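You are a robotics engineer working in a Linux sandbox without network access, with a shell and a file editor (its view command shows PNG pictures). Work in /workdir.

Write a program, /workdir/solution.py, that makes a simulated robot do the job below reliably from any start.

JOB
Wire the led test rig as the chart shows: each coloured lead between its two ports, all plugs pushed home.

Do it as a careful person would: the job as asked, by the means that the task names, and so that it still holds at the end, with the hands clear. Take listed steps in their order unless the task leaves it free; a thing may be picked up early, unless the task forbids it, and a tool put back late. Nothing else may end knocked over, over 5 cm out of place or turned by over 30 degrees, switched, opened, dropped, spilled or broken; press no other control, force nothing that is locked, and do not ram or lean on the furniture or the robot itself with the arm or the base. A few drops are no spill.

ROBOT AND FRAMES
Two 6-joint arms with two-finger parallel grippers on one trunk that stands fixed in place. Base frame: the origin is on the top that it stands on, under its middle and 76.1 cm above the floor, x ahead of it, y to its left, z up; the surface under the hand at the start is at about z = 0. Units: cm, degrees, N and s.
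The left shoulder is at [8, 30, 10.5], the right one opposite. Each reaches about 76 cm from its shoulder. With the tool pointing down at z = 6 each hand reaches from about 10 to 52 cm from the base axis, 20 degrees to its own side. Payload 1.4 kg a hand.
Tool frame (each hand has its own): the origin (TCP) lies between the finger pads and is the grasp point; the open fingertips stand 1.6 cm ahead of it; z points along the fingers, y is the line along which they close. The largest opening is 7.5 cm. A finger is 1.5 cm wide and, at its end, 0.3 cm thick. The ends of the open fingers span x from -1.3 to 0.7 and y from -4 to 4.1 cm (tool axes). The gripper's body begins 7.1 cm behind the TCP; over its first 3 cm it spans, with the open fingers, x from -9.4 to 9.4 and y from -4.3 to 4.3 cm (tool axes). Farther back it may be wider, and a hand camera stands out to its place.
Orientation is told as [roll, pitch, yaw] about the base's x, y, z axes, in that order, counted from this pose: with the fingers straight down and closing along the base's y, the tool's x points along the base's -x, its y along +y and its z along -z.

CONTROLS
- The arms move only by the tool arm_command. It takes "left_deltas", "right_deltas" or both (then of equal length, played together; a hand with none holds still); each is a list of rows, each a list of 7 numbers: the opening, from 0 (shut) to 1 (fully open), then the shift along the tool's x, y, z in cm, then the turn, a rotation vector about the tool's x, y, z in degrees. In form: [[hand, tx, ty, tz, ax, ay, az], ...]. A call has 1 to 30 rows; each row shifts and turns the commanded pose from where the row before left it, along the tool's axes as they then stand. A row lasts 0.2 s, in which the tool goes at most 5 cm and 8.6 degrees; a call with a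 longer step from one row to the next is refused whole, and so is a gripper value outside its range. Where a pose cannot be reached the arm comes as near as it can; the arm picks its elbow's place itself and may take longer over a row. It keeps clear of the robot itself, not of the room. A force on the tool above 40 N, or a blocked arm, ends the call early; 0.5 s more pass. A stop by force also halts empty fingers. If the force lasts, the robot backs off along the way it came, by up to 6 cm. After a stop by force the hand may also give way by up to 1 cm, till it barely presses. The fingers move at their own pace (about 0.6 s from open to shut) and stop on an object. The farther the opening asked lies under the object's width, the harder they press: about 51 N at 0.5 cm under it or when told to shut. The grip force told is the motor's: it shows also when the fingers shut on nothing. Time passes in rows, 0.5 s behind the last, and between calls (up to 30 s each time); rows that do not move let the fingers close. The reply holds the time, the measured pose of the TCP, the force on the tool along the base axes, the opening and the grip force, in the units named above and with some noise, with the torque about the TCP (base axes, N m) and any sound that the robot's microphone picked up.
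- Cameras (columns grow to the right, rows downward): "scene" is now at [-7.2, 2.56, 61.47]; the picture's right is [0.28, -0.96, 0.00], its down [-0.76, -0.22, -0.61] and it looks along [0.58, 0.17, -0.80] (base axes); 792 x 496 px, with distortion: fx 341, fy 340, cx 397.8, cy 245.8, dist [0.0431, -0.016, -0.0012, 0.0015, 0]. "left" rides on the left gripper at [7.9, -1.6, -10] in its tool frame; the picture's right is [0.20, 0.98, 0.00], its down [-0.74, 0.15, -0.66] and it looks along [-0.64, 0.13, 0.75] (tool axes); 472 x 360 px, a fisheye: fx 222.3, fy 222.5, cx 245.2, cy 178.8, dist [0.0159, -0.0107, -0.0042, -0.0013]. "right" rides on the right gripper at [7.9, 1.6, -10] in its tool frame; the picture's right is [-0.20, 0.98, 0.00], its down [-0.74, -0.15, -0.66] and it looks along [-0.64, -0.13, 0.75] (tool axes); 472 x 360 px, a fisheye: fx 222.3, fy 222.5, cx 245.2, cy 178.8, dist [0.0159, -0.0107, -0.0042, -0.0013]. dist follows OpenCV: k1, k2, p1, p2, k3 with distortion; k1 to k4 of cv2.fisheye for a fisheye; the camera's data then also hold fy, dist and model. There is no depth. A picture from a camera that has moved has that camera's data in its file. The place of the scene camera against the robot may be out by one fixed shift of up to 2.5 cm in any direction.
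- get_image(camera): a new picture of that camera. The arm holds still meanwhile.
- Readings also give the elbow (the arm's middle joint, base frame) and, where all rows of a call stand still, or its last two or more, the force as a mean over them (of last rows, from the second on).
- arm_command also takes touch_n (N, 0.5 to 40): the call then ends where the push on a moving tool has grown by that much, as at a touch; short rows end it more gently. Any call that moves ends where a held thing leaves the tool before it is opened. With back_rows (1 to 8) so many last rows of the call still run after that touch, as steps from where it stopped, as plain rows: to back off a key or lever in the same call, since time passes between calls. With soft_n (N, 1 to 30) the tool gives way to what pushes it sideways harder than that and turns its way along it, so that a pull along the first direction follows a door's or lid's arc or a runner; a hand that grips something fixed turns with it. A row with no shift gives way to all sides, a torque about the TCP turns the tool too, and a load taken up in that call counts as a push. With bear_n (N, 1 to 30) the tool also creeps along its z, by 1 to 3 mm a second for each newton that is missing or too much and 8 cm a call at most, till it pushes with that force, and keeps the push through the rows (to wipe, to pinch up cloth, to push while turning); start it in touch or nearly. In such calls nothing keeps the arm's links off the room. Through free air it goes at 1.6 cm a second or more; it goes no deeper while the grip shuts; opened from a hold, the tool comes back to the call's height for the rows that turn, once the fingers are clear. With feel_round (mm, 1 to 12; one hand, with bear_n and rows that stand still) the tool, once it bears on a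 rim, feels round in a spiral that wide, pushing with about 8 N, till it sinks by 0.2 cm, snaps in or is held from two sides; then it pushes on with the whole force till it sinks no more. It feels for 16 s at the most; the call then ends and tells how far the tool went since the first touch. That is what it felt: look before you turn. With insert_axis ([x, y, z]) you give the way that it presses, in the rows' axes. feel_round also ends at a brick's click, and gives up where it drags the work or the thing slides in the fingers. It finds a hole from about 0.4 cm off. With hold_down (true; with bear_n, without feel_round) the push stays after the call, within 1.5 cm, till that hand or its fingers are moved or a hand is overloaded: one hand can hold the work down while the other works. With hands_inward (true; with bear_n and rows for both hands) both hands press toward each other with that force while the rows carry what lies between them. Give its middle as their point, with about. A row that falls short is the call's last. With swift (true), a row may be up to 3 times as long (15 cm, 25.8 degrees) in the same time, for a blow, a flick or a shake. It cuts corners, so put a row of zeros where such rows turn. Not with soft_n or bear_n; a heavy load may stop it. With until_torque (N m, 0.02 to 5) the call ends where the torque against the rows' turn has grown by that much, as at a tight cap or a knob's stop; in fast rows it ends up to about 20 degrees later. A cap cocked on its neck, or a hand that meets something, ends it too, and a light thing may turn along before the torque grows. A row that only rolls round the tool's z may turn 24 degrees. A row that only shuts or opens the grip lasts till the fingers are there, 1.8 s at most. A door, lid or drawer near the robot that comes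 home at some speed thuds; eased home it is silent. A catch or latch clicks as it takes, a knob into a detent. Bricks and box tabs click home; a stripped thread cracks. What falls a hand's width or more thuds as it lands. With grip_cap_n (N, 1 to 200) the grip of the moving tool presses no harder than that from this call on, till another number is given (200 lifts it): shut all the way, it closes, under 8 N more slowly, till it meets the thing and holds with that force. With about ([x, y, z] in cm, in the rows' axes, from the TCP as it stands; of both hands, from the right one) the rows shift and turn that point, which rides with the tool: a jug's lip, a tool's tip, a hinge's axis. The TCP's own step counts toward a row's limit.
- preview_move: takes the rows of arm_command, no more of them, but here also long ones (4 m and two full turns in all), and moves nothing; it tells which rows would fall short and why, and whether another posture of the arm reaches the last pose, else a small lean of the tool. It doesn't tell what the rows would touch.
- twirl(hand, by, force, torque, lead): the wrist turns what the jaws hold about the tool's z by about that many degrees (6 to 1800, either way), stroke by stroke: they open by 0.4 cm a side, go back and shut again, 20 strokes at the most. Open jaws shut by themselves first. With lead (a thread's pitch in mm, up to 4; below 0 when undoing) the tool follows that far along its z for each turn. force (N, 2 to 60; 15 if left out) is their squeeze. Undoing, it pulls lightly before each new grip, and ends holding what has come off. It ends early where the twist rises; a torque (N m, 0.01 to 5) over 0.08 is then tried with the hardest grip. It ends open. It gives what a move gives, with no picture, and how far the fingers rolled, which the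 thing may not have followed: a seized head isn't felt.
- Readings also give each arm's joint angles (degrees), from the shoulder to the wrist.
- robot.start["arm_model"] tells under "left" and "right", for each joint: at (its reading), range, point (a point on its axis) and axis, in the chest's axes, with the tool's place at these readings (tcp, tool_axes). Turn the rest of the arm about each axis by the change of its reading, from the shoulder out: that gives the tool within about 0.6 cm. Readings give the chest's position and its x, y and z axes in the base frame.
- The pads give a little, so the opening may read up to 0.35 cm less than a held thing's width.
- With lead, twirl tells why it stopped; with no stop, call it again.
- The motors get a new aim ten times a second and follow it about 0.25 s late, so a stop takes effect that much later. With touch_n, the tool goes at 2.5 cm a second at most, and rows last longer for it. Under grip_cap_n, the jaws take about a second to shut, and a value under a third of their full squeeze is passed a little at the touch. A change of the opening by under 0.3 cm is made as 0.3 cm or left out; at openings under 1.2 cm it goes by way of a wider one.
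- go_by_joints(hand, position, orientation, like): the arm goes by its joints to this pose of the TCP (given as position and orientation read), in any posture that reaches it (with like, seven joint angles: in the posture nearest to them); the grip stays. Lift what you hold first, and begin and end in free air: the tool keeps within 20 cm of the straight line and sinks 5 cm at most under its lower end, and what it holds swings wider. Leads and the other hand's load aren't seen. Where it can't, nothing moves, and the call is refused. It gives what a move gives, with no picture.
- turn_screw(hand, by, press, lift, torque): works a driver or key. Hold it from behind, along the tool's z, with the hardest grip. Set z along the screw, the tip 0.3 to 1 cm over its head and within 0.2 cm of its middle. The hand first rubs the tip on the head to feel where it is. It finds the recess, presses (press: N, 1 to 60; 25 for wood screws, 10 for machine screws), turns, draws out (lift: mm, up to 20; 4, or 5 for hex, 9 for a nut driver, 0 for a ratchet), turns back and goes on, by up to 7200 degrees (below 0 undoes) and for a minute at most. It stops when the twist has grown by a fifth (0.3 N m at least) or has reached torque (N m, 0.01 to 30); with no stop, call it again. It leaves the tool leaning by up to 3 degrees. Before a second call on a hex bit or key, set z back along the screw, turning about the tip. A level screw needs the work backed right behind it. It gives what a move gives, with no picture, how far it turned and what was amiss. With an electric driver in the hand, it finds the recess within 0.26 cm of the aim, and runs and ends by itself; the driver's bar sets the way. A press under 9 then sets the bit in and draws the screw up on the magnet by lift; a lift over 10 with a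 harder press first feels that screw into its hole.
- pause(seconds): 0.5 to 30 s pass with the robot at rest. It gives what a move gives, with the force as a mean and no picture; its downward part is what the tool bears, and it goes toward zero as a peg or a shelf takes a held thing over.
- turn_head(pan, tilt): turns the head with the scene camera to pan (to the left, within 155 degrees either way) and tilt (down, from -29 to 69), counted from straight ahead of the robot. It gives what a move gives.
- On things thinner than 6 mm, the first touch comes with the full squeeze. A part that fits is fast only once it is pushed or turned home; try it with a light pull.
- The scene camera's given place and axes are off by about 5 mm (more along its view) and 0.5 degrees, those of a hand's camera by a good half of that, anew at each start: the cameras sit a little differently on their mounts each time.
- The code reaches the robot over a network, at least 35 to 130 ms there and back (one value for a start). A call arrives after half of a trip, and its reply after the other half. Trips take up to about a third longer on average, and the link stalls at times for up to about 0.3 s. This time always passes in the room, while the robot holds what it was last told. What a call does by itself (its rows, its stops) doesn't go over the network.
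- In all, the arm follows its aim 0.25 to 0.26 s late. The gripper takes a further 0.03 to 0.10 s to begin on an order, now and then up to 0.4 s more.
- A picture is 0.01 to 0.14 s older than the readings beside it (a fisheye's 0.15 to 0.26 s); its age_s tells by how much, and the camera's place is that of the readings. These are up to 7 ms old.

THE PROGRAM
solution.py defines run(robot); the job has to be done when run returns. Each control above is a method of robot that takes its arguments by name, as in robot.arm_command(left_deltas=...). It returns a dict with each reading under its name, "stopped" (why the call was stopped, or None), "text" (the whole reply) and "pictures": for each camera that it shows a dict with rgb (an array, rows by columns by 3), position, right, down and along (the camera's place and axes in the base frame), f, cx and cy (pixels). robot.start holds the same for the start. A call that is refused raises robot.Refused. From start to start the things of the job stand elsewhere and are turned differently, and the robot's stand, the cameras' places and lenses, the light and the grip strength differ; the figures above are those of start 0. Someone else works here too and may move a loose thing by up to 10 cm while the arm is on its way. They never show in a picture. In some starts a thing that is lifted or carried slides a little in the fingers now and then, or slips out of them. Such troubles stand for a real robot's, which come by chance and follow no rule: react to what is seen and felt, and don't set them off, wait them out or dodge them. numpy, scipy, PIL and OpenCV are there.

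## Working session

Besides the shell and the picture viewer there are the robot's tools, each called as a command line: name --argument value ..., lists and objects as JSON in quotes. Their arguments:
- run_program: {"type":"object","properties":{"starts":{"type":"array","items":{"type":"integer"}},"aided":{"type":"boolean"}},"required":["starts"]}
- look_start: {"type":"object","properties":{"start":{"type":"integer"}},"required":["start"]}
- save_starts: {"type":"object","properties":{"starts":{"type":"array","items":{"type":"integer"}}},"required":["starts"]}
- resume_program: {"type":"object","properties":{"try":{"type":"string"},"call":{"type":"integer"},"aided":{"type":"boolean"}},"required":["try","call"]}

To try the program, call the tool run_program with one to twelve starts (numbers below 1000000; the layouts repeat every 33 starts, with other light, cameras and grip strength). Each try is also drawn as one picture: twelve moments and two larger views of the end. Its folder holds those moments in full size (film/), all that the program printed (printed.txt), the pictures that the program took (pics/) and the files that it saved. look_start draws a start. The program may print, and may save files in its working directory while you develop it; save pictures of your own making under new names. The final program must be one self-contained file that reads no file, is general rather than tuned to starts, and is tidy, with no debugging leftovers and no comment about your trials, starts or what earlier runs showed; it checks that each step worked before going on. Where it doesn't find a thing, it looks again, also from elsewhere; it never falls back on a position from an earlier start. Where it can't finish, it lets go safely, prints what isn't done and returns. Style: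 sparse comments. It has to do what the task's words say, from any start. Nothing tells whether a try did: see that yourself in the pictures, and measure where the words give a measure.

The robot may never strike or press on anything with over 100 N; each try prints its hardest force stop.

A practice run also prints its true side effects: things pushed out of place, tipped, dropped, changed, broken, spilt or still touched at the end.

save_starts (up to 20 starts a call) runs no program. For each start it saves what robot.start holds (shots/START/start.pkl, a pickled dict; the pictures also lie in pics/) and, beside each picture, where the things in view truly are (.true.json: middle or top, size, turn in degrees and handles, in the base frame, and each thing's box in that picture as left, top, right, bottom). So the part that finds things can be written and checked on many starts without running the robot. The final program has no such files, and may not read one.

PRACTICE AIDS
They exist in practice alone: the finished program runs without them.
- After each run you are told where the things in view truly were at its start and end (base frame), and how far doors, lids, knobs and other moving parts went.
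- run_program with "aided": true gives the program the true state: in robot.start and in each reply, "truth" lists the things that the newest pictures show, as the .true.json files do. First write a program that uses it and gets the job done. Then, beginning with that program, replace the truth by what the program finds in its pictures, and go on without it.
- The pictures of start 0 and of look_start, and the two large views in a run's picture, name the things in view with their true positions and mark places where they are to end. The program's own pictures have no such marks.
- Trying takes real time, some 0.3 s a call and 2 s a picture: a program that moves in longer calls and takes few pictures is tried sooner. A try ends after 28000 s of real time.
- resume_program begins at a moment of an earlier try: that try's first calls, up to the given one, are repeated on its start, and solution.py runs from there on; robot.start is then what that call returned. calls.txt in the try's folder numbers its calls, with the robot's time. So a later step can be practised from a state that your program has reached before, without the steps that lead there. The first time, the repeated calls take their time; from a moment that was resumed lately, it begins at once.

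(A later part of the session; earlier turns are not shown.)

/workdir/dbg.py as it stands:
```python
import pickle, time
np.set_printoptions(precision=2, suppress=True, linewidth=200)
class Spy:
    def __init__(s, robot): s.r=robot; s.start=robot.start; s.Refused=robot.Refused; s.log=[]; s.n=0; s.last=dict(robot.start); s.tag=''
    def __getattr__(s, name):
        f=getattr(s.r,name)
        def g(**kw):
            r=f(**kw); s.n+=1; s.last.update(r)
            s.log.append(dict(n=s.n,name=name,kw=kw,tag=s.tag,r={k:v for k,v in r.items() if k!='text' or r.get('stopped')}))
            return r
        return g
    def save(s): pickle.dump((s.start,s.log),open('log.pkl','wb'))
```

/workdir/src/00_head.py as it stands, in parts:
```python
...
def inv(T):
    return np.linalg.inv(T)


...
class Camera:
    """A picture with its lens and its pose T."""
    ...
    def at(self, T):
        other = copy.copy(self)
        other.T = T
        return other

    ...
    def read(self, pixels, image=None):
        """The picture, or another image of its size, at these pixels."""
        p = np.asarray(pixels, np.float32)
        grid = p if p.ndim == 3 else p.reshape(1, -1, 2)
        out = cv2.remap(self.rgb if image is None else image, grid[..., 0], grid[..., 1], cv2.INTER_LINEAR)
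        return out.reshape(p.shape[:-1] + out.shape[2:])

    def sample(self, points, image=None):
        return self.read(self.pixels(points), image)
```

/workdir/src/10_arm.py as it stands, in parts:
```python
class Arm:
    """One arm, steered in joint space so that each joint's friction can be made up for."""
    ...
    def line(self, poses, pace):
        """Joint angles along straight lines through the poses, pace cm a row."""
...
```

run_program --starts '[0,7,14,19,23,30]' --aided true

```text
start 0: the program ran to its end; ended at 63 s after 58 calls; force stops 0; side effects: none; picture: runs/010_start0/film.png
truly, at the start (base frame, cm): black test lead middle [26.9, 41.1, 0.3]; black test plug middle [37.4, 39.5, 0.6], turned -111.0 degrees; black test plug middle [35.8, 35.2, 0.6], turned -111.0 degrees; red test lead middle [22.6, 32.8, 0.3]; red test plug middle [32.8, 29.9, 0.6], turned -119.0 degrees; red test plug middle [30.5, 25.9, 0.6], turned -119.0 degrees; orange test lead middle [25.4, 22.3, 0.3]; orange test plug middle [35.8, 20.0, 0.6], turned -116.0 degrees; orange test plug middle [33.8, 15.8, 0.6], turned -116.0 degrees; blue test lead middle [27.4, 13.3, 0.3]; blue test plug middle [37.5, 10.1, 0.6], turned -120.0 degrees; blue test plug middle [35.2, 6.1, 0.6], turned -120.0 degrees; yellow test lead middle [23.3, 3.3, 0.3]; yellow test plug middle [33.5, 0.6, 0.6], turned -117.0 degrees; yellow test plug middle [31.4, -3.5, 0.6], turned -117.0 degrees; green test lead middle [30.1, -7.0, 0.3]
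truly, at the end (base frame, cm): black test lead middle [26.9, 41.1, 0.3]; black test plug middle [37.4, 39.5, 0.6], turned -111.0 degrees; black test plug middle [35.8, 35.2, 0.6], turned -111.0 degrees; red test lead middle [22.6, 32.8, 0.3]; red test plug middle [32.8, 29.9, 0.6], turned -119.0 degrees; red test plug middle [30.5, 25.9, 0.6], turned -119.0 degrees; orange test lead middle [25.4, 22.3, 0.3]; orange test plug middle [35.8, 20.0, 0.6], turned -116.0 degrees; orange test plug middle [33.8, 15.8, 0.6], turned -116.0 degrees; blue test lead middle [27.4, 13.3, 0.3]; blue test plug middle [37.5, 10.1, 0.6], turned -120.0 degrees; blue test plug middle [35.2, 6.1, 0.6], turned -120.0 degrees; yellow test lead middle [23.3, 3.3, 0.3]; yellow test plug middle [33.5, 0.6, 0.6], turned -117.0 degrees; yellow test plug middle [31.4, -3.5, 0.6], turned -117.0 degrees; green test lead middle [30.1, -7.0, 0.3]
[44.6  7.8  0. ] 6.492156
left survey 27 None [0.2  0.13 0.37] [-0.06 -1.3   0.51]
left survey 38 None [ 0.44 -0.07  0.88] [-0.78 -0.99  0.61]
left top 28 None [-0.09 -0.04  0.09] [-0.28  0.4   0.4 ]
left top 30 None [ 0.03 -0.21  0.22] [-0.19 -0.5  -0.77]
left top2 43 None [0.17 0.02 0.21] [-0.08 -0.56  0.45]
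left top2 47 None [ 0.39 -0.27  0.4 ] [-0.24 -0.66 -0.3 ]
left near 51 None [ 0.37 -0.01  0.33] [ 0.09 -0.1   0.16] [-0.08  0.08 -0.  ] [-0.07  0.05  0.01] [0.15 0.3  0.13]
left near 40 None [ 0.04 -0.01  0.21] [0.04 0.1  0.21] [ 0.04 -0.03  0.18] [ 0.04 -0.02  0.17] [ 0.02 -0.05  0.15] [-0.38 -0.2  -0.52]
left near 44 None [-0.04 -0.25  0.2 ] [0.04 0.04 0.17] [-0.01  0.03  0.03] [-0.54  0.    0.25]
[[-0.35 -1.63 -0.85 -1.34 -0.86 -0.72]
 [ 0.35  0.9   0.85  1.    0.77  0.64]]
right survey 34 None [0.07 0.   0.41] [ 0.36 -1.   -0.4 ]
right survey 39 None [ 0.19 -0.32  0.11] [-0.15 -0.2  -0.56]
right top 17 None [-0.14  0.22 -0.12] [-0.19  0.6   0.13]
right top 29 None [-0.09  0.33  0.3 ] [ 0.38 -0.2   0.74]
right top2 48 None [0.1  0.24 0.04] [ 0.37 -0.51  0.5 ]
right top2 30 None [ 0.17 -0.1   0.1 ] [-0.1  -0.28 -0.8 ]
right near 55 None [0.16 0.12 0.  ] [ 0.09  0.   -0.07] [-0.23 -0.2  -0.19]
right near 53 None [0.11 0.26 0.29] [0.12 0.12 0.26] [0.07 0.14 0.23] [0.1  0.06 0.15] [0.01 0.14 0.13] [ 0.62 -0.3   0.01]
right near 42 None [-0.05  0.31  0.06] [-0.25 -0.1  -0.05] [-0.19  0.01 -0.  ] [-0.23  0.3  -0.09]
[[-0.35 -1.23 -1.02 -1.1  -1.02 -0.77]
 [ 0.35  0.9   0.85  1.09  0.68  0.6 ]]

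start 7: the program ran to its end; ended at 66 s after 59 calls; force stops 0; side effects: none; picture: runs/010_start7/film.png
truly, at the start (base frame, cm): black test lead middle [29.6, 23.1, 0.3]; black test plug middle [39.9, 25.8, 0.6], turned -87.0 degrees; black test plug middle [40.1, 21.2, 0.6], turned -87.0 degrees; red test lead middle [24.4, 6.8, 0.3]; red test plug middle [31.2, 14.7, 0.6], turned -59.0 degrees; red test plug middle [34.1, 11.1, 0.6], turned -54.0 degrees; orange test lead middle [22.5, 3.1, 0.4]; orange test plug middle [32.8, 5.2, 0.7], turned -90.0 degrees; orange test plug middle [33.0, 0.5, 0.6], turned -93.0 degrees; blue test lead middle [27.8, -7.1, 0.3]; blue test plug middle [38.0, -5.7, 0.6], turned -87.0 degrees; blue test plug middle [38.3, -10.3, 0.6], turned -87.0 degrees; yellow test lead middle [16.5, -10.2, 0.3]; yellow test plug middle [26.4, -6.5, 0.7], turned -83.0 degrees; yellow test plug middle [27.0, -11.1, 0.6], turned -83.0 degrees; green test lead middle [19.2, -22.9, 0.3]
truly, at the end (base frame, cm): black test lead middle [29.6, 23.1, 0.3]; black test plug middle [39.9, 25.8, 0.6], turned -87.0 degrees; black test plug middle [40.1, 21.2, 0.6], turned -87.0 degrees; red test lead middle [24.4, 6.8, 0.3]; red test plug middle [31.2, 14.7, 0.6], turned -59.0 degrees; red test plug middle [34.1, 11.1, 0.6], turned -54.0 degrees; orange test lead middle [22.5, 3.1, 0.4]; orange test plug middle [32.8, 5.2, 0.7], turned -90.0 degrees; orange test plug middle [33.0, 0.5, 0.6], turned -93.0 degrees; blue test lead middle [27.8, -7.1, 0.3]; blue test plug middle [38.0, -5.7, 0.6], turned -87.0 degrees; blue test plug middle [38.3, -10.3, 0.6], turned -87.0 degrees; yellow test lead middle [16.5, -10.2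, 0.3]; yellow test plug middle [26.4, -6.5, 0.7], turned -83.0 degrees; yellow test plug middle [27.0, -11.1, 0.6], turned -83.0 degrees; green test lead middle [19.2, -22.9, 0.3]
[44.2 -5.2  0. ] 6.056702
left survey 31 None [0.38 0.17 0.54] [-0.48 -1.39  0.63]
left survey 41 None [0.26 0.24 0.16] [ 0.4  -0.3   0.69]
left top 20 None [-0.22 -0.06 -0.09] [-0.   0.7 -0.1]
left top 29 None [ 0.05 -0.33  0.11] [-0.28 -0.4  -0.7 ]
left top2 44 None [ 0.24 -0.04  0.13] [-0.16 -1.12  0.8 ]
left top2 52 None [ 0.3  -0.32  0.22] [-0.5  -0.35 -0.4 ]
left near 58 None [ 0.44 -0.11  0.17] [ 0.3  -0.17  0.07] [ 0.29 -0.15  0.07] [ 0.09  0.08 -0.11] [ 0.16  0.06 -0.04] [ 0.31 -0.1   0.16]
left near 48 None [ 0.13 -0.31  0.52] [-0.08 -0.01  0.23] [-0.05  0.04  0.22] [-0.06  0.07  0.04] [-0.05  0.    0.05] [ 0.08  0.5  -0.14]
left near 40 None [ 0.09 -0.21 -0.08] [ 0.02 -0.02 -0.07] [ 0.04  0.04 -0.1 ] [0.22 0.02 0.01] [ 0.21  0.02 -0.  ] [-0.23 -0.4   0.31]
[[-0.35 -1.42 -0.85 -1.34 -0.97 -0.83]
 [ 0.35  0.98  0.85  1.08  0.78  0.58]]
right survey 26 None [0.3  0.03 0.98] [ 0.06 -2.   -0.61]
right survey 42 None [-0.06 -0.16  0.28] [ 0.1  -0.3  -0.53]
right top 27 None [-0.04  0.01  0.14] [ 0.56  0.6  -0.59]
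right top 30 None [ 0.25  0.1  -0.05] [ 0.28 -0.3   0.6 ]
right top2 43 None [ 0.18  0.15 -0.09] [ 0.41 -0.38  0.55]
right top2 41 None [ 0.07 -0.14  0.35] [ 0.15 -0.37 -0.85]
right near 54 None [0.22 0.03 0.09] [ 0.18 -0.09  0.03] [ 0.17 -0.04  0.03] [0.46 0.2  0.19]
right near 40 None [0.17 0.19 0.22] [-0.05 -0.01  0.04] [0.15 0.1  0.33]
right near 41 None [-0.02 -0.04  0.27] [-0.03 -0.17  0.28] [-0.08 -0.06  0.06] [0.38 0.3  0.12]
[[-0.35 -1.14 -0.85 -1.08 -0.75 -0.78]
 [ 0.35  0.9   0.85  1.    1.01  0.68]]

start 14: the program ran to its end; ended at 64 s after 58 calls; force stops 0; side effects: none; picture: runs/010_start14/film.png
truly, at the start (base frame, cm): black test lead middle [19.0, 22.9, 0.4]; black test plug middle [28.5, 27.4, 0.6], turned -75.0 degrees; black test plug middle [29.7, 23.3, 0.6], turned -78.0 degrees; red test lead middle [20.5, 17.1, 0.3]; red test plug middle [31.2, 17.1, 0.6], turned -99.0 degrees; red test plug middle [30.1, 12.6, 0.6], turned -103.0 degrees; orange test lead middle [23.3, 6.2, 0.3]; orange test plug middle [34.8, 6.3, 0.6], turned -97.0 degrees; orange test plug middle [31.4, -0.3, 0.6], turned -113.0 degrees; blue test lead middle [24.4, -2.7, 0.3]; blue test plug middle [34.4, -2.9, 0.6], turned -108.0 degrees; blue test plug middle [34.2, -7.9, 0.6], turned -107.0 degrees; yellow test lead middle [25.4, -21.1, 0.3]; yellow test plug middle [31.7, -13.4, 0.6], turned -61.0 degrees; yellow test plug middle [36.6, -18.1, 0.6], turned -64.0 degrees; green test lead middle [26.5, -24.0, 0.5]
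truly, at the end (base frame, cm): black test lead middle [19.0, 22.9, 0.4]; black test plug middle [28.5, 27.4, 0.6], turned -75.0 degrees; black test plug middle [29.7, 23.3, 0.6], turned -78.0 degrees; red test lead middle [20.5, 17.1, 0.3]; red test plug middle [31.2, 17.1, 0.6], turned -99.0 degrees; red test plug middle [30.1, 12.6, 0.6], turned -103.0 degrees; orange test lead middle [23.3, 6.2, 0.3]; orange test plug middle [34.8, 6.3, 0.6], turned -97.0 degrees; orange test plug middle [31.4, -0.3, 0.6], turned -113.0 degrees; blue test lead middle [24.4, -2.7, 0.3]; blue test plug middle [34.4, -2.9, 0.6], turned -108.0 degrees; blue test plug middle [34.2, -7.9, 0.6], turned -107.0 degrees; yellow test lead middle [25.4, -21.1, 0.3]; yellow test plug middle [31.7, -13.4, 0.6], turned -61.0 degrees; yellow test plug middle [36.6, -18.1, 0.6], turned -64.0 degrees; green test lead middle [26.5, -24.0, 0.5]
[43.  -5.8  0. ] 6.027085
left survey 30 None [0.31 0.3  0.41] [-0.42 -1.19  0.91]
left survey 39 None [-0.    0.13  0.17] [-0.11 -0.6   0.83]
left top 20 None [-0.16 -0.25 -0.1 ] [-0.56  0.7  -0.01]
left top 29 None [-0.24 -0.17 -0.07] [-0.56  0.1  -0.91]
left top2 42 None [ 0.07 -0.01  0.03] [ 0.   -0.53  0.6 ]
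left top2 51 None [ 0.07 -0.42 -0.06] [-0.43 -0.16 -0.6 ]
left near 58 None [ 0.21 -0.06  0.11] [ 0.11 -0.19  0.08] [-0.03 -0.04 -0.02] [ 0.39 -0.5   0.12]
left near 47 None [-0.22 -0.13 -0.01] [-0.24  0.05 -0.06] [-0.19  0.06 -0.03] [-0.46  0.2  -0.49]
left near 38 None [-0.09 -0.18 -0.19] [-0.07  0.06 -0.19] [ 0.15 -0.02 -0.06] [-0.54 -0.5  -0.25]
[[-0.35 -0.9  -0.85 -1.36 -1.15 -0.9 ]
 [ 0.35  1.01  0.85  1.13  0.79  0.66]]
right survey 25 None [0.16 0.04 0.83] [-0.1  -1.8  -0.37]
right survey 40 None [0.42 0.17 0.31] [ 0.31 -0.4  -0.68]
right top 27 None [-0.03  0.    0.25] [ 0.47  0.3  -0.63]
right top 30 None [ 0.09 -0.02 -0.17] [ 0.28 -0.    0.5 ]
right top2 41 None [ 0.37 -0.02  0.12] [ 0.03 -0.84  0.35]
right top2 41 None [-0.03 -0.11  0.22] [ 0.13 -0.15 -1.1 ]
right near 51 None [ 0.29 -0.    0.06] [ 0.26 -0.2  -0.01] [ 0.17 -0.08 -0.02] [ 0.17 -0.07 -0.03] [ 0.18 -0.07 -0.06] [0.53 0.2  0.15]
right near 38 None [0.2  0.1  0.12] [ 0.2  -0.12  0.12] [0.13 0.02 0.06] [ 0.31 -0.4   0.26]
right near 39 None [0.08 0.17 0.32] [ 0.05 -0.01  0.25] [0.04 0.03 0.21] [-0.02  0.02  0.14] [-0.05  0.02 -0.14] [-0.08  0.5  -0.06]
[[-0.61 -1.27 -0.85 -1.37 -1.03 -0.86]
 [ 0.35  0.9   0.85  1.    0.76  0.86]]

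start 19: the program ran to its end; ended at 59 s after 58 calls; force stops 0; side effects: none; picture: runs/010_start19/film.png
truly, at the start (base frame, cm): black test lead middle [25.4, 29.0, 0.3]; black test plug middle [35.5, 25.7, 0.6], turned -120.0 degrees; black test plug middle [33.2, 21.7, 0.6], turned -120.0 degrees; red test lead middle [19.9, 13.4, 0.3]; red test plug middle [30.5, 14.5, 0.6], turned -97.0 degrees; red test plug middle [29.8, 9.9, 0.7], turned -96.0 degrees; orange test lead middle [29.1, 10.4, 0.3]; orange test plug middle [39.2, 7.1, 0.6], turned -121.0 degrees; orange test plug middle [36.9, 3.2, 0.6], turned -121.0 degrees; blue test lead middle [28.5, -2.0, 0.3]; blue test plug middle [39.1, -1.6, 0.6], turned -100.0 degrees; blue test plug middle [38.3, -6.1, 0.6], turned -100.0 degrees; yellow test lead middle [19.2, -6.0, 0.3]; yellow test plug middle [29.8, -6.4, 0.6], turned -105.0 degrees; yellow test plug middle [28.6, -10.9, 0.6], turned -105.0 degrees; green test lead middle [22.3, -20.2, 0.3]
truly, at the end (base frame, cm): black test lead middle [25.4, 29.0, 0.3]; black test plug middle [35.5, 25.7, 0.6], turned -120.0 degrees; black test plug middle [33.2, 21.7, 0.6], turned -120.0 degrees; red test lead middle [19.9, 13.4, 0.3]; red test plug middle [30.5, 14.5, 0.6], turned -97.0 degrees; red test plug middle [29.8, 9.9, 0.7], turned -96.0 degrees; orange test lead middle [29.1, 10.4, 0.3]; orange test plug middle [39.2, 7.1, 0.6], turned -121.0 degrees; orange test plug middle [36.9, 3.2, 0.6], turned -121.0 degrees; blue test lead middle [28.5, -2.0, 0.3]; blue test plug middle [39.1, -1.6, 0.6], turned -100.0 degrees; blue test plug middle [38.3, -6.1, 0.6], turned -100.0 degrees; yellow test lead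 middle [19.2, -6.0, 0.3]; yellow test plug middle [29.8, -6.4, 0.6], turned -105.0 degrees; yellow test plug middle [28.6, -10.9, 0.6], turned -105.0 degrees; green test lead middle [22.3, -20.2, 0.3]
[44.4 -7.6  0. ] 5.572615
left survey 33 None [0.34 0.19 0.45] [-0.31 -1.    0.78]
left survey 39 None [0.43 0.39 0.11] [ 0.15 -0.2   0.96]
left top 17 None [-0.25 -0.1  -0.17] [0.09 0.7  0.03]
left top 29 None [ 0.35 -0.22 -0.17] [-0.47 -0.01 -0.67]
left top2 42 None [0.24 0.16 0.04] [ 0.08 -0.72  0.4 ]
left top2 50 None [ 0.31 -0.39  0.12] [-0.28 -0.01 -0.35]
left near 55 None [ 0.37 -0.16  0.16] [ 0.3  -0.18  0.05] [ 0.15 -0.07 -0.01] [ 0.62 -0.19  0.51]
left near 52 None [ 0.2  -0.5   0.17] [-0.16 -0.09 -0.08] [-0.07  0.07  0.02] [0.45 0.41 0.09]
left near 41 None [ 0.15 -0.25  0.42] [ 0.01 -0.04  0.19] [ 0.02 -0.03  0.04] [-0.   0.3 -0.2]
[[-0.35 -1.1  -0.85 -1.07 -1.13 -0.64]
 [ 0.35  0.9   0.85  1.1   0.76  0.6 ]]
right survey 27 None [ 0.16 -0.12  0.8 ] [-0.24 -1.6  -0.33]
right survey 38 None [ 0.33 -0.13  0.49] [ 0.16 -0.5  -1.14]
right top 28 None [-0.08  0.17  0.27] [ 0.56  0.31 -0.19]
right top 30 None [-0.02  0.28  0.05] [ 0.19 -0.4   0.67]
right top2 44 None [ 0.    0.32 -0.02] [ 0.23 -0.87  0.65]
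right top2 43 None [ 0.22 -0.14  0.29] [ 0.02 -0.22 -1.15]
right near 51 None [0.19 0.5  0.35] [0.17 0.19 0.29] [0.17 0.15 0.28] [0.13 0.2  0.24] [-0.07  0.04  0.09] [-0.31 -0.1  -0.06]
right near 40 None [0.21 0.3  0.27] [-0.01  0.06  0.17] [0.01 0.01 0.03] [-0.23  0.1  -0.09]
right near 44 None [-0.31  0.36 -0.  ] [-0.28  0.16 -0.  ] [-0.25  0.03 -0.  ] [ 0.05 -0.05  0.18] [ 0.02 -0.07  0.19] [-0.31 -0.1  -0.66]
[[-0.35 -1.31 -1.54 -1.5  -0.96 -0.54]
 [ 0.35  0.9   0.85  1.57  0.7   0.84]]

start 23: the program ran to its end; ended at 60 s after 57 calls; force stops 0; side effects: none; picture: runs/010_start23/film.png
truly, at the start (base frame, cm): black test lead middle [23.8, 46.2, 0.3]; black test plug middle [34.5, 46.6, 0.6], turned -101.0 degrees; black test plug middle [33.6, 42.0, 0.6], turned -101.0 degrees; red test lead middle [21.4, 27.3, 0.3]; red test plug middle [30.9, 32.0, 0.6], turned -76.0 degrees; red test plug middle [32.0, 27.5, 0.6], turned -76.0 degrees; orange test lead middle [22.6, 20.6, 0.3]; orange test plug middle [32.8, 23.2, 0.6], turned -88.0 degrees; orange test plug middle [33.0, 18.6, 0.6], turned -88.0 degrees; blue test lead middle [23.1, 12.1, 0.3]; blue test plug middle [33.6, 13.8, 0.6], turned -93.0 degrees; blue test plug middle [33.3, 9.2, 0.6], turned -93.0 degrees; yellow test lead middle [16.3, 0.7, 0.3]; yellow test plug middle [26.9, 0.7, 0.6], turned -103.0 degrees; yellow test plug middle [25.9, -3.8, 0.6], turned -103.0 degrees; green test lead middle [15.4, -8.6, 0.3]
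truly, at the end (base frame, cm): black test lead middle [23.8, 46.2, 0.3]; black test plug middle [34.5, 46.6, 0.6], turned -101.0 degrees; black test plug middle [33.6, 42.0, 0.6], turned -101.0 degrees; red test lead middle [21.4, 27.3, 0.3]; red test plug middle [30.9, 32.0, 0.6], turned -76.0 degrees; red test plug middle [32.0, 27.5, 0.6], turned -76.0 degrees; orange test lead middle [22.6, 20.6, 0.3]; orange test plug middle [32.8, 23.2, 0.6], turned -88.0 degrees; orange test plug middle [33.0, 18.6, 0.6], turned -88.0 degrees; blue test lead middle [23.1, 12.1, 0.3]; blue test plug middle [33.6, 13.8, 0.6], turned -93.0 degrees; blue test plug middle [33.3, 9.2, 0.6], turned -93.0 degrees; yellow test lead middle [16.3, 0.7, 0.3]; yellow test plug middle [26.9, 0.7, 0.6], turned -103.0 degrees; yellow test plug middle [25.9, -3.8, 0.6], turned -103.0 degrees; green test lead middle [15.4, -8.6, 0.3]
[40.2  7.6  0. ] 5.48371
left survey 23 None [0.35 0.23 0.13] [ 0.2  -0.7   0.95]
left survey 35 None [0.43 0.1  0.74] [-0.89 -1.18  0.94]
left top 27 None [-0.16 -0.21  0.19] [-0.56  0.2  -0.01]
left top 28 None [ 0.17 -0.3   0.07] [-0.28 -0.2  -1.  ]
left top2 37 None [0.06 0.19 0.08] [ 0.43 -0.69  0.7 ]
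left top2 41 None [ 0.19 -0.16  0.36] [-0.53 -0.45 -0.3 ]
left near 44 None [0.49 0.11 0.51] [ 0.29 -0.    0.28] [0.02 0.04 0.12] [-0.03  0.04  0.1 ] [-0.03  0.05 -0.05] [0.15 0.4  0.13]
left near 32 None [-0.21 -0.33 -0.07] [-0.11 -0.14  0.03] [-0.13 -0.02  0.03] [ 0.38 -0.2   0.12]
left near 36 None [ 0.22 -0.28  0.34] [ 0.13 -0.04  0.23] [ 0.07  0.02 -0.  ] [-0.08  0.3   0.04]
[[-0.35 -1.22 -0.85 -1.45 -1.04 -0.81]
 [ 0.35  0.9   0.85  1.01  1.23  0.58]]
right survey 30 None [ 0.26 -0.13  0.47] [ 0.58 -1.19 -0.85]
right survey 36 None [-0.02 -0.12  0.27] [ 0.  -0.6 -0.6]
right top 18 None [-0.04  0.09  0.  ] [ 0.47  0.5  -0.43]
right top 27 None [0.27 0.14 0.08] [0.47 0.1  0.67]
right top2 42 None [ 0.2   0.18 -0.04] [ 0.22 -0.35  0.65]
right top2 28 None [0.29 0.07 0.34] [-0.05 -0.41 -0.85]
right near 55 None [ 0.15  0.06 -0.15] [ 0.11 -0.02 -0.01] [-0.23 -0.5   0.01]
right near 45 None [0.09 0.24 0.29] [0.06 0.11 0.24] [0.08 0.07 0.12] [-0.02  0.15  0.12] [0.03 0.01 0.09] [ 0.  -0.1 -0.2]
right near 34 None [-0.07  0.15 -0.19] [0.01 0.   0.08] [-0.04  0.04 -0.  ] [-0.   0.  -0.2]
[[-0.35 -1.28 -0.85 -1.46 -0.97 -0.77]
 [ 0.35  0.89  0.85  1.    0.85  0.64]]

start 30: the program ran to its end; ended at 60 s after 56 calls; force stops 0; side effects: none; picture: runs/010_start30/film.png
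truly, at the start (base frame, cm): black test lead middle [22.3, 24.7, 0.3]; black test plug middle [31.2, 30.5, 0.6], turned -69.0 degrees; black test plug middle [32.8, 26.2, 0.6], turned -69.0 degrees; red test lead middle [21.7, 15.4, 0.3]; red test plug middle [30.3, 21.4, 0.6], turned -68.0 degrees; red test plug middle [32.1, 17.2, 0.6], turned -68.0 degrees; orange test lead middle [28.0, 6.7, 0.3]; orange test plug middle [37.1, 12.0, 0.6], turned -72.0 degrees; orange test plug middle [38.5, 7.7, 0.6], turned -72.0 degrees; blue test lead middle [23.3, -3.6, 0.5]; blue test plug middle [32.3, 0.5, 0.6], turned -80.0 degrees; blue test plug middle [34.4, -2.7, 0.6], turned -77.0 degrees; yellow test lead middle [22.7, -7.8, 0.3]; yellow test plug middle [34.2, -9.9, 0.6], turned -108.0 degrees; yellow test plug middle [30.3, -13.4, 0.6], turned -104.0 degrees; green test lead middle [19.5, -23.3, 0.3]
truly, at the end (base frame, cm): black test lead middle [22.3, 24.7, 0.3]; black test plug middle [31.2, 30.5, 0.6], turned -69.0 degrees; black test plug middle [32.8, 26.2, 0.6], turned -69.0 degrees; red test lead middle [21.7, 15.4, 0.3]; red test plug middle [30.3, 21.4, 0.6], turned -68.0 degrees; red test plug middle [32.1, 17.2, 0.6], turned -68.0 degrees; orange test lead middle [28.0, 6.7, 0.3]; orange test plug middle [37.1, 12.0, 0.6], turned -72.0 degrees; orange test plug middle [38.5, 7.7, 0.6], turned -72.0 degrees; blue test lead middle [23.3, -3.6, 0.5]; blue test plug middle [32.3, 0.5, 0.6], turned -80.0 degrees; blue test plug middle [34.4, -2.7, 0.6], turned -77.0 degrees; yellow test lead middle [22.7, -7.8, 0.3]; yellow test plug middle [34.2, -9.9, 0.6], turned -108.0 degrees; yellow test plug middle [30.3, -13.4, 0.6], turned -104.0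 degrees; green test lead middle [19.5, -23.3, 0.3]
[42.6 -2.2  0. ] 5.925638
left survey 27 None [0.34 0.02 0.77] [-0.54 -1.69  0.74]
left survey 41 None [0.18 0.1  0.36] [ 0.25 -0.2   0.53]
left top 23 None [-0.16  0.06  0.05] [-0.   0.5  0. ]
left top 29 None [ 0.11 -0.15  0.07] [-0.19 -0.3  -0.57]
left top2 44 None [ 0.29 -0.04  0.2 ] [ 0.06 -0.94  0.45]
left top2 52 None [ 0.13 -0.55  0.3 ] [-0.66 -0.29 -0.7 ]
left near 60 None [ 0.2  -0.11  0.27] [ 0.09 -0.18  0.19] [-0.07 -0.02  0.09] [-0.05 -0.01  0.06] [0.23 0.1  0.19]
left near 42 None [-0.06 -0.24  0.18] [-0.09 -0.1   0.12] [-0.06  0.05  0.15] [-0.07  0.1  -0.17] [ 0.09  0.12 -0.07] [ 0.08 -0.2   0.36]
left near 37 None [-0.04 -0.03 -0.1 ] [0.08 0.2  0.01] [ 0.07 -0.16 -0.02] [ 0.07 -0.09 -0.02] [ 0.07 -0.09 -0.02] [-0.46 -0.2  -0.38]
[[-0.35 -1.11 -0.85 -1.44 -1.09 -0.78]
 [ 0.48  0.9   0.85  1.19  0.88  0.57]]
right survey 25 None [ 0.17 -0.13  0.57] [ 0.32 -1.3  -0.48]
right survey 44 None [ 0.24 -0.12  0.34] [ 0.15 -0.5  -0.44]
right top 25 None [ 0.01  0.04 -0.05] [ 0.19  0.4  -0.03]
right top 29 None [0.16 0.28 0.21] [ 0.19 -0.4   0.67]
right top2 40 None [0.22 0.1  0.19] [ 0.48 -0.57  0.35]
right top2 38 None [ 0.21 -0.21  0.29] [-0.05 -0.41 -0.85]
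right near 56 None [ 0.12  0.07 -0.06] [0.15 0.1  0.63]
right near 39 None [0.17 0.31 0.31] [0.04 0.03 0.1 ] [-0.09  0.01  0.06] [0.15 0.2  0.03]
right near 37 None [0.07 0.32 0.08] [0.01 0.03 0.07] [-0.31  0.    0.04]
[[-0.35 -0.98 -0.85 -1.03 -0.98 -0.65]
 [ 0.35  0.9   0.85  1.    0.7   0.6 ]]
```

```bash
cd /workdir
cat > off.py <<'E'
import glob,pickle,types,sys
src=''.join(open(f).read() for f in sorted(glob.glob('/workdir/src/*.py')))
exec(compile(src,'sol','exec'))
np.set_printoptions(precision=2, suppress=True, linewidth=200)
def load(run): return pickle.load(open(f'/workdir/runs/{run}/log.pkl','rb'))
def shots(L,side=None,tag=None): return [(e,Camera(p)) for e in L if e['name']=='get_image' for k,p in e['r']['pictures'].items() if (side in(None,k)) and (tag is None or e['tag'].startswith(tag))]
def save(n,im):
    im=np.clip(im,0,255).astype(np.uint8); cv2.imwrite('/workdir/v/'+n+'.png',np.ascontiguousarray(im[...,::-1]) if im.ndim==3 else im)
def sheet(ims,n):
    ims=list(ims); ims+=[ims[0]*0]*(-len(ims)%n); return np.vstack([np.hstack(ims[i:i+n]) for i in range(0,len(ims),n)])
def crop(rgb,u,v,r=70,s=3): return cv2.resize(cv2.getRectSubPix(np.clip(rgb,0,255).astype(np.uint8),(2*r,2*r),(float(u),float(v))),None,fx=s,fy=s,interpolation=cv2.INTER_CUBIC)
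E
python3 -c "
from off import *
ims=[]
for s,h in((7,'left'),(19,'right'),(23,'left')):
    st,L=load(f'010_start{s}'); S=shots(L,h); ims+=[S[i][1].rgb[::-1,::-1] for i in (0,2,4,8)]
save('a',sheet(ims,4))
"
```

```text
(no output)
```

View /workdir/v/a.png

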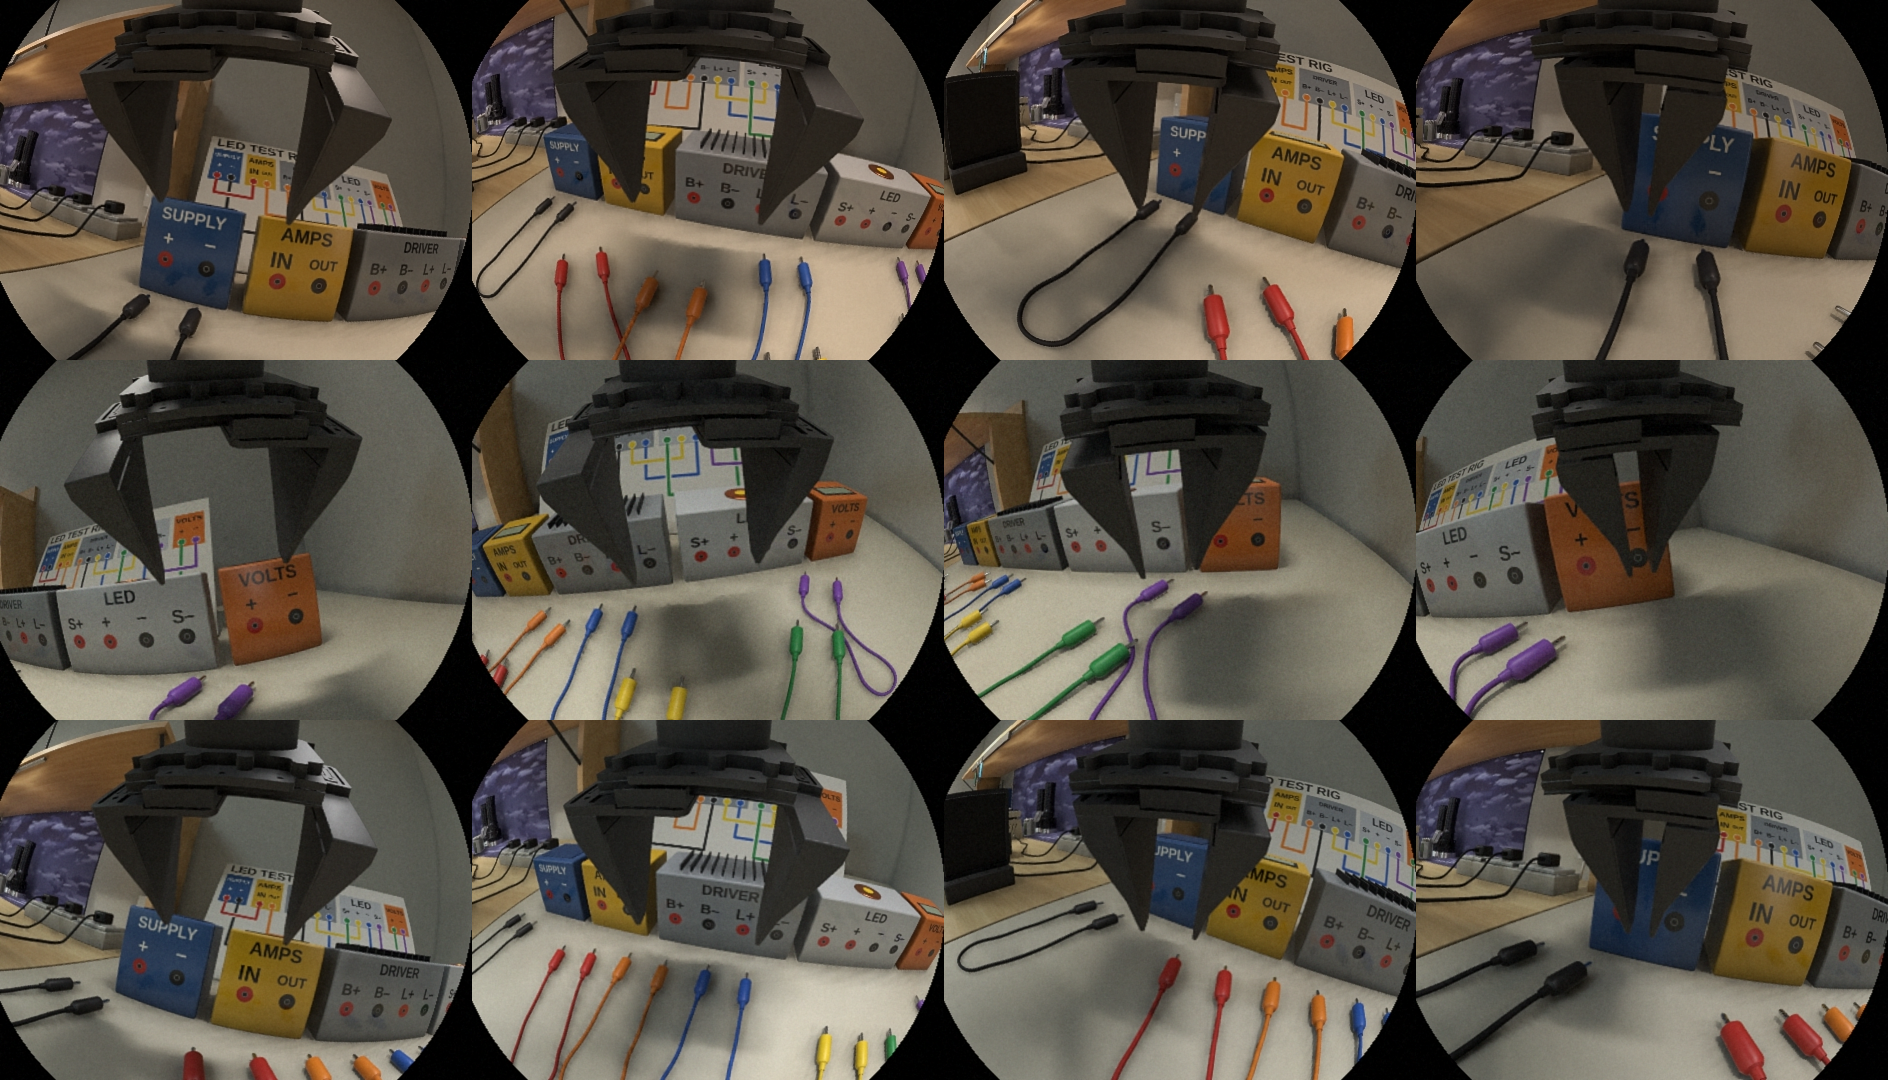

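```bash
cd /workdir; cat > t2.py <<'E'
from off import *
ims=[]
class R: pass
for h in('left','right'):
  for s in (0,14,30):
    st,L=load(f'010_start{s}'); r=R(); r.start=st; a=Arm(r,h); M=inv(a.pose)@Camera(st['pictures'][h]).T
    if s==0: print(M)
    S=shots(L,h); Y,Z=np.meshgrid(np.arange(9,-9,-.04),np.arange(-9,3,.04)); G=np.dstack([0*Y+.5,Y,Z])
    for idx in ([0,1,2,3],):
        v=np.mean([np.log(S[i][1].at(M).sample(G)+5) for i in idx],0); v=(np.exp(v)*2).clip(0,255).astype(np.uint8)
        for y in(-3.75,0,3.75): cv2.line(v,(int((9-y)/.04),240),(int((9-y)/.04),300),(255,0,255))
        for z in range(-8,3): cv2.line(v,(0,int((z+9)/.04)),(10 if z else 30,int((z+9)/.04)),(255,0,255))
        cv2.line(v,(100,265),(350,265),(255,0,255))
        ims.append(v)
save('a',sheet(ims,3))
E
python3 t2.py
```

```text
[[  0.2   -0.74  -0.64   7.9 ]
 [  0.98   0.15   0.13  -1.65]
 [ -0.    -0.66   0.75 -10.07]
 [  0.     0.     0.     1.  ]]
[[-0.2  -0.74 -0.64  7.8 ]
 [ 0.98 -0.15 -0.13  1.64]
 [-0.   -0.66  0.75 -9.97]
 [ 0.    0.    0.    1.  ]]
```

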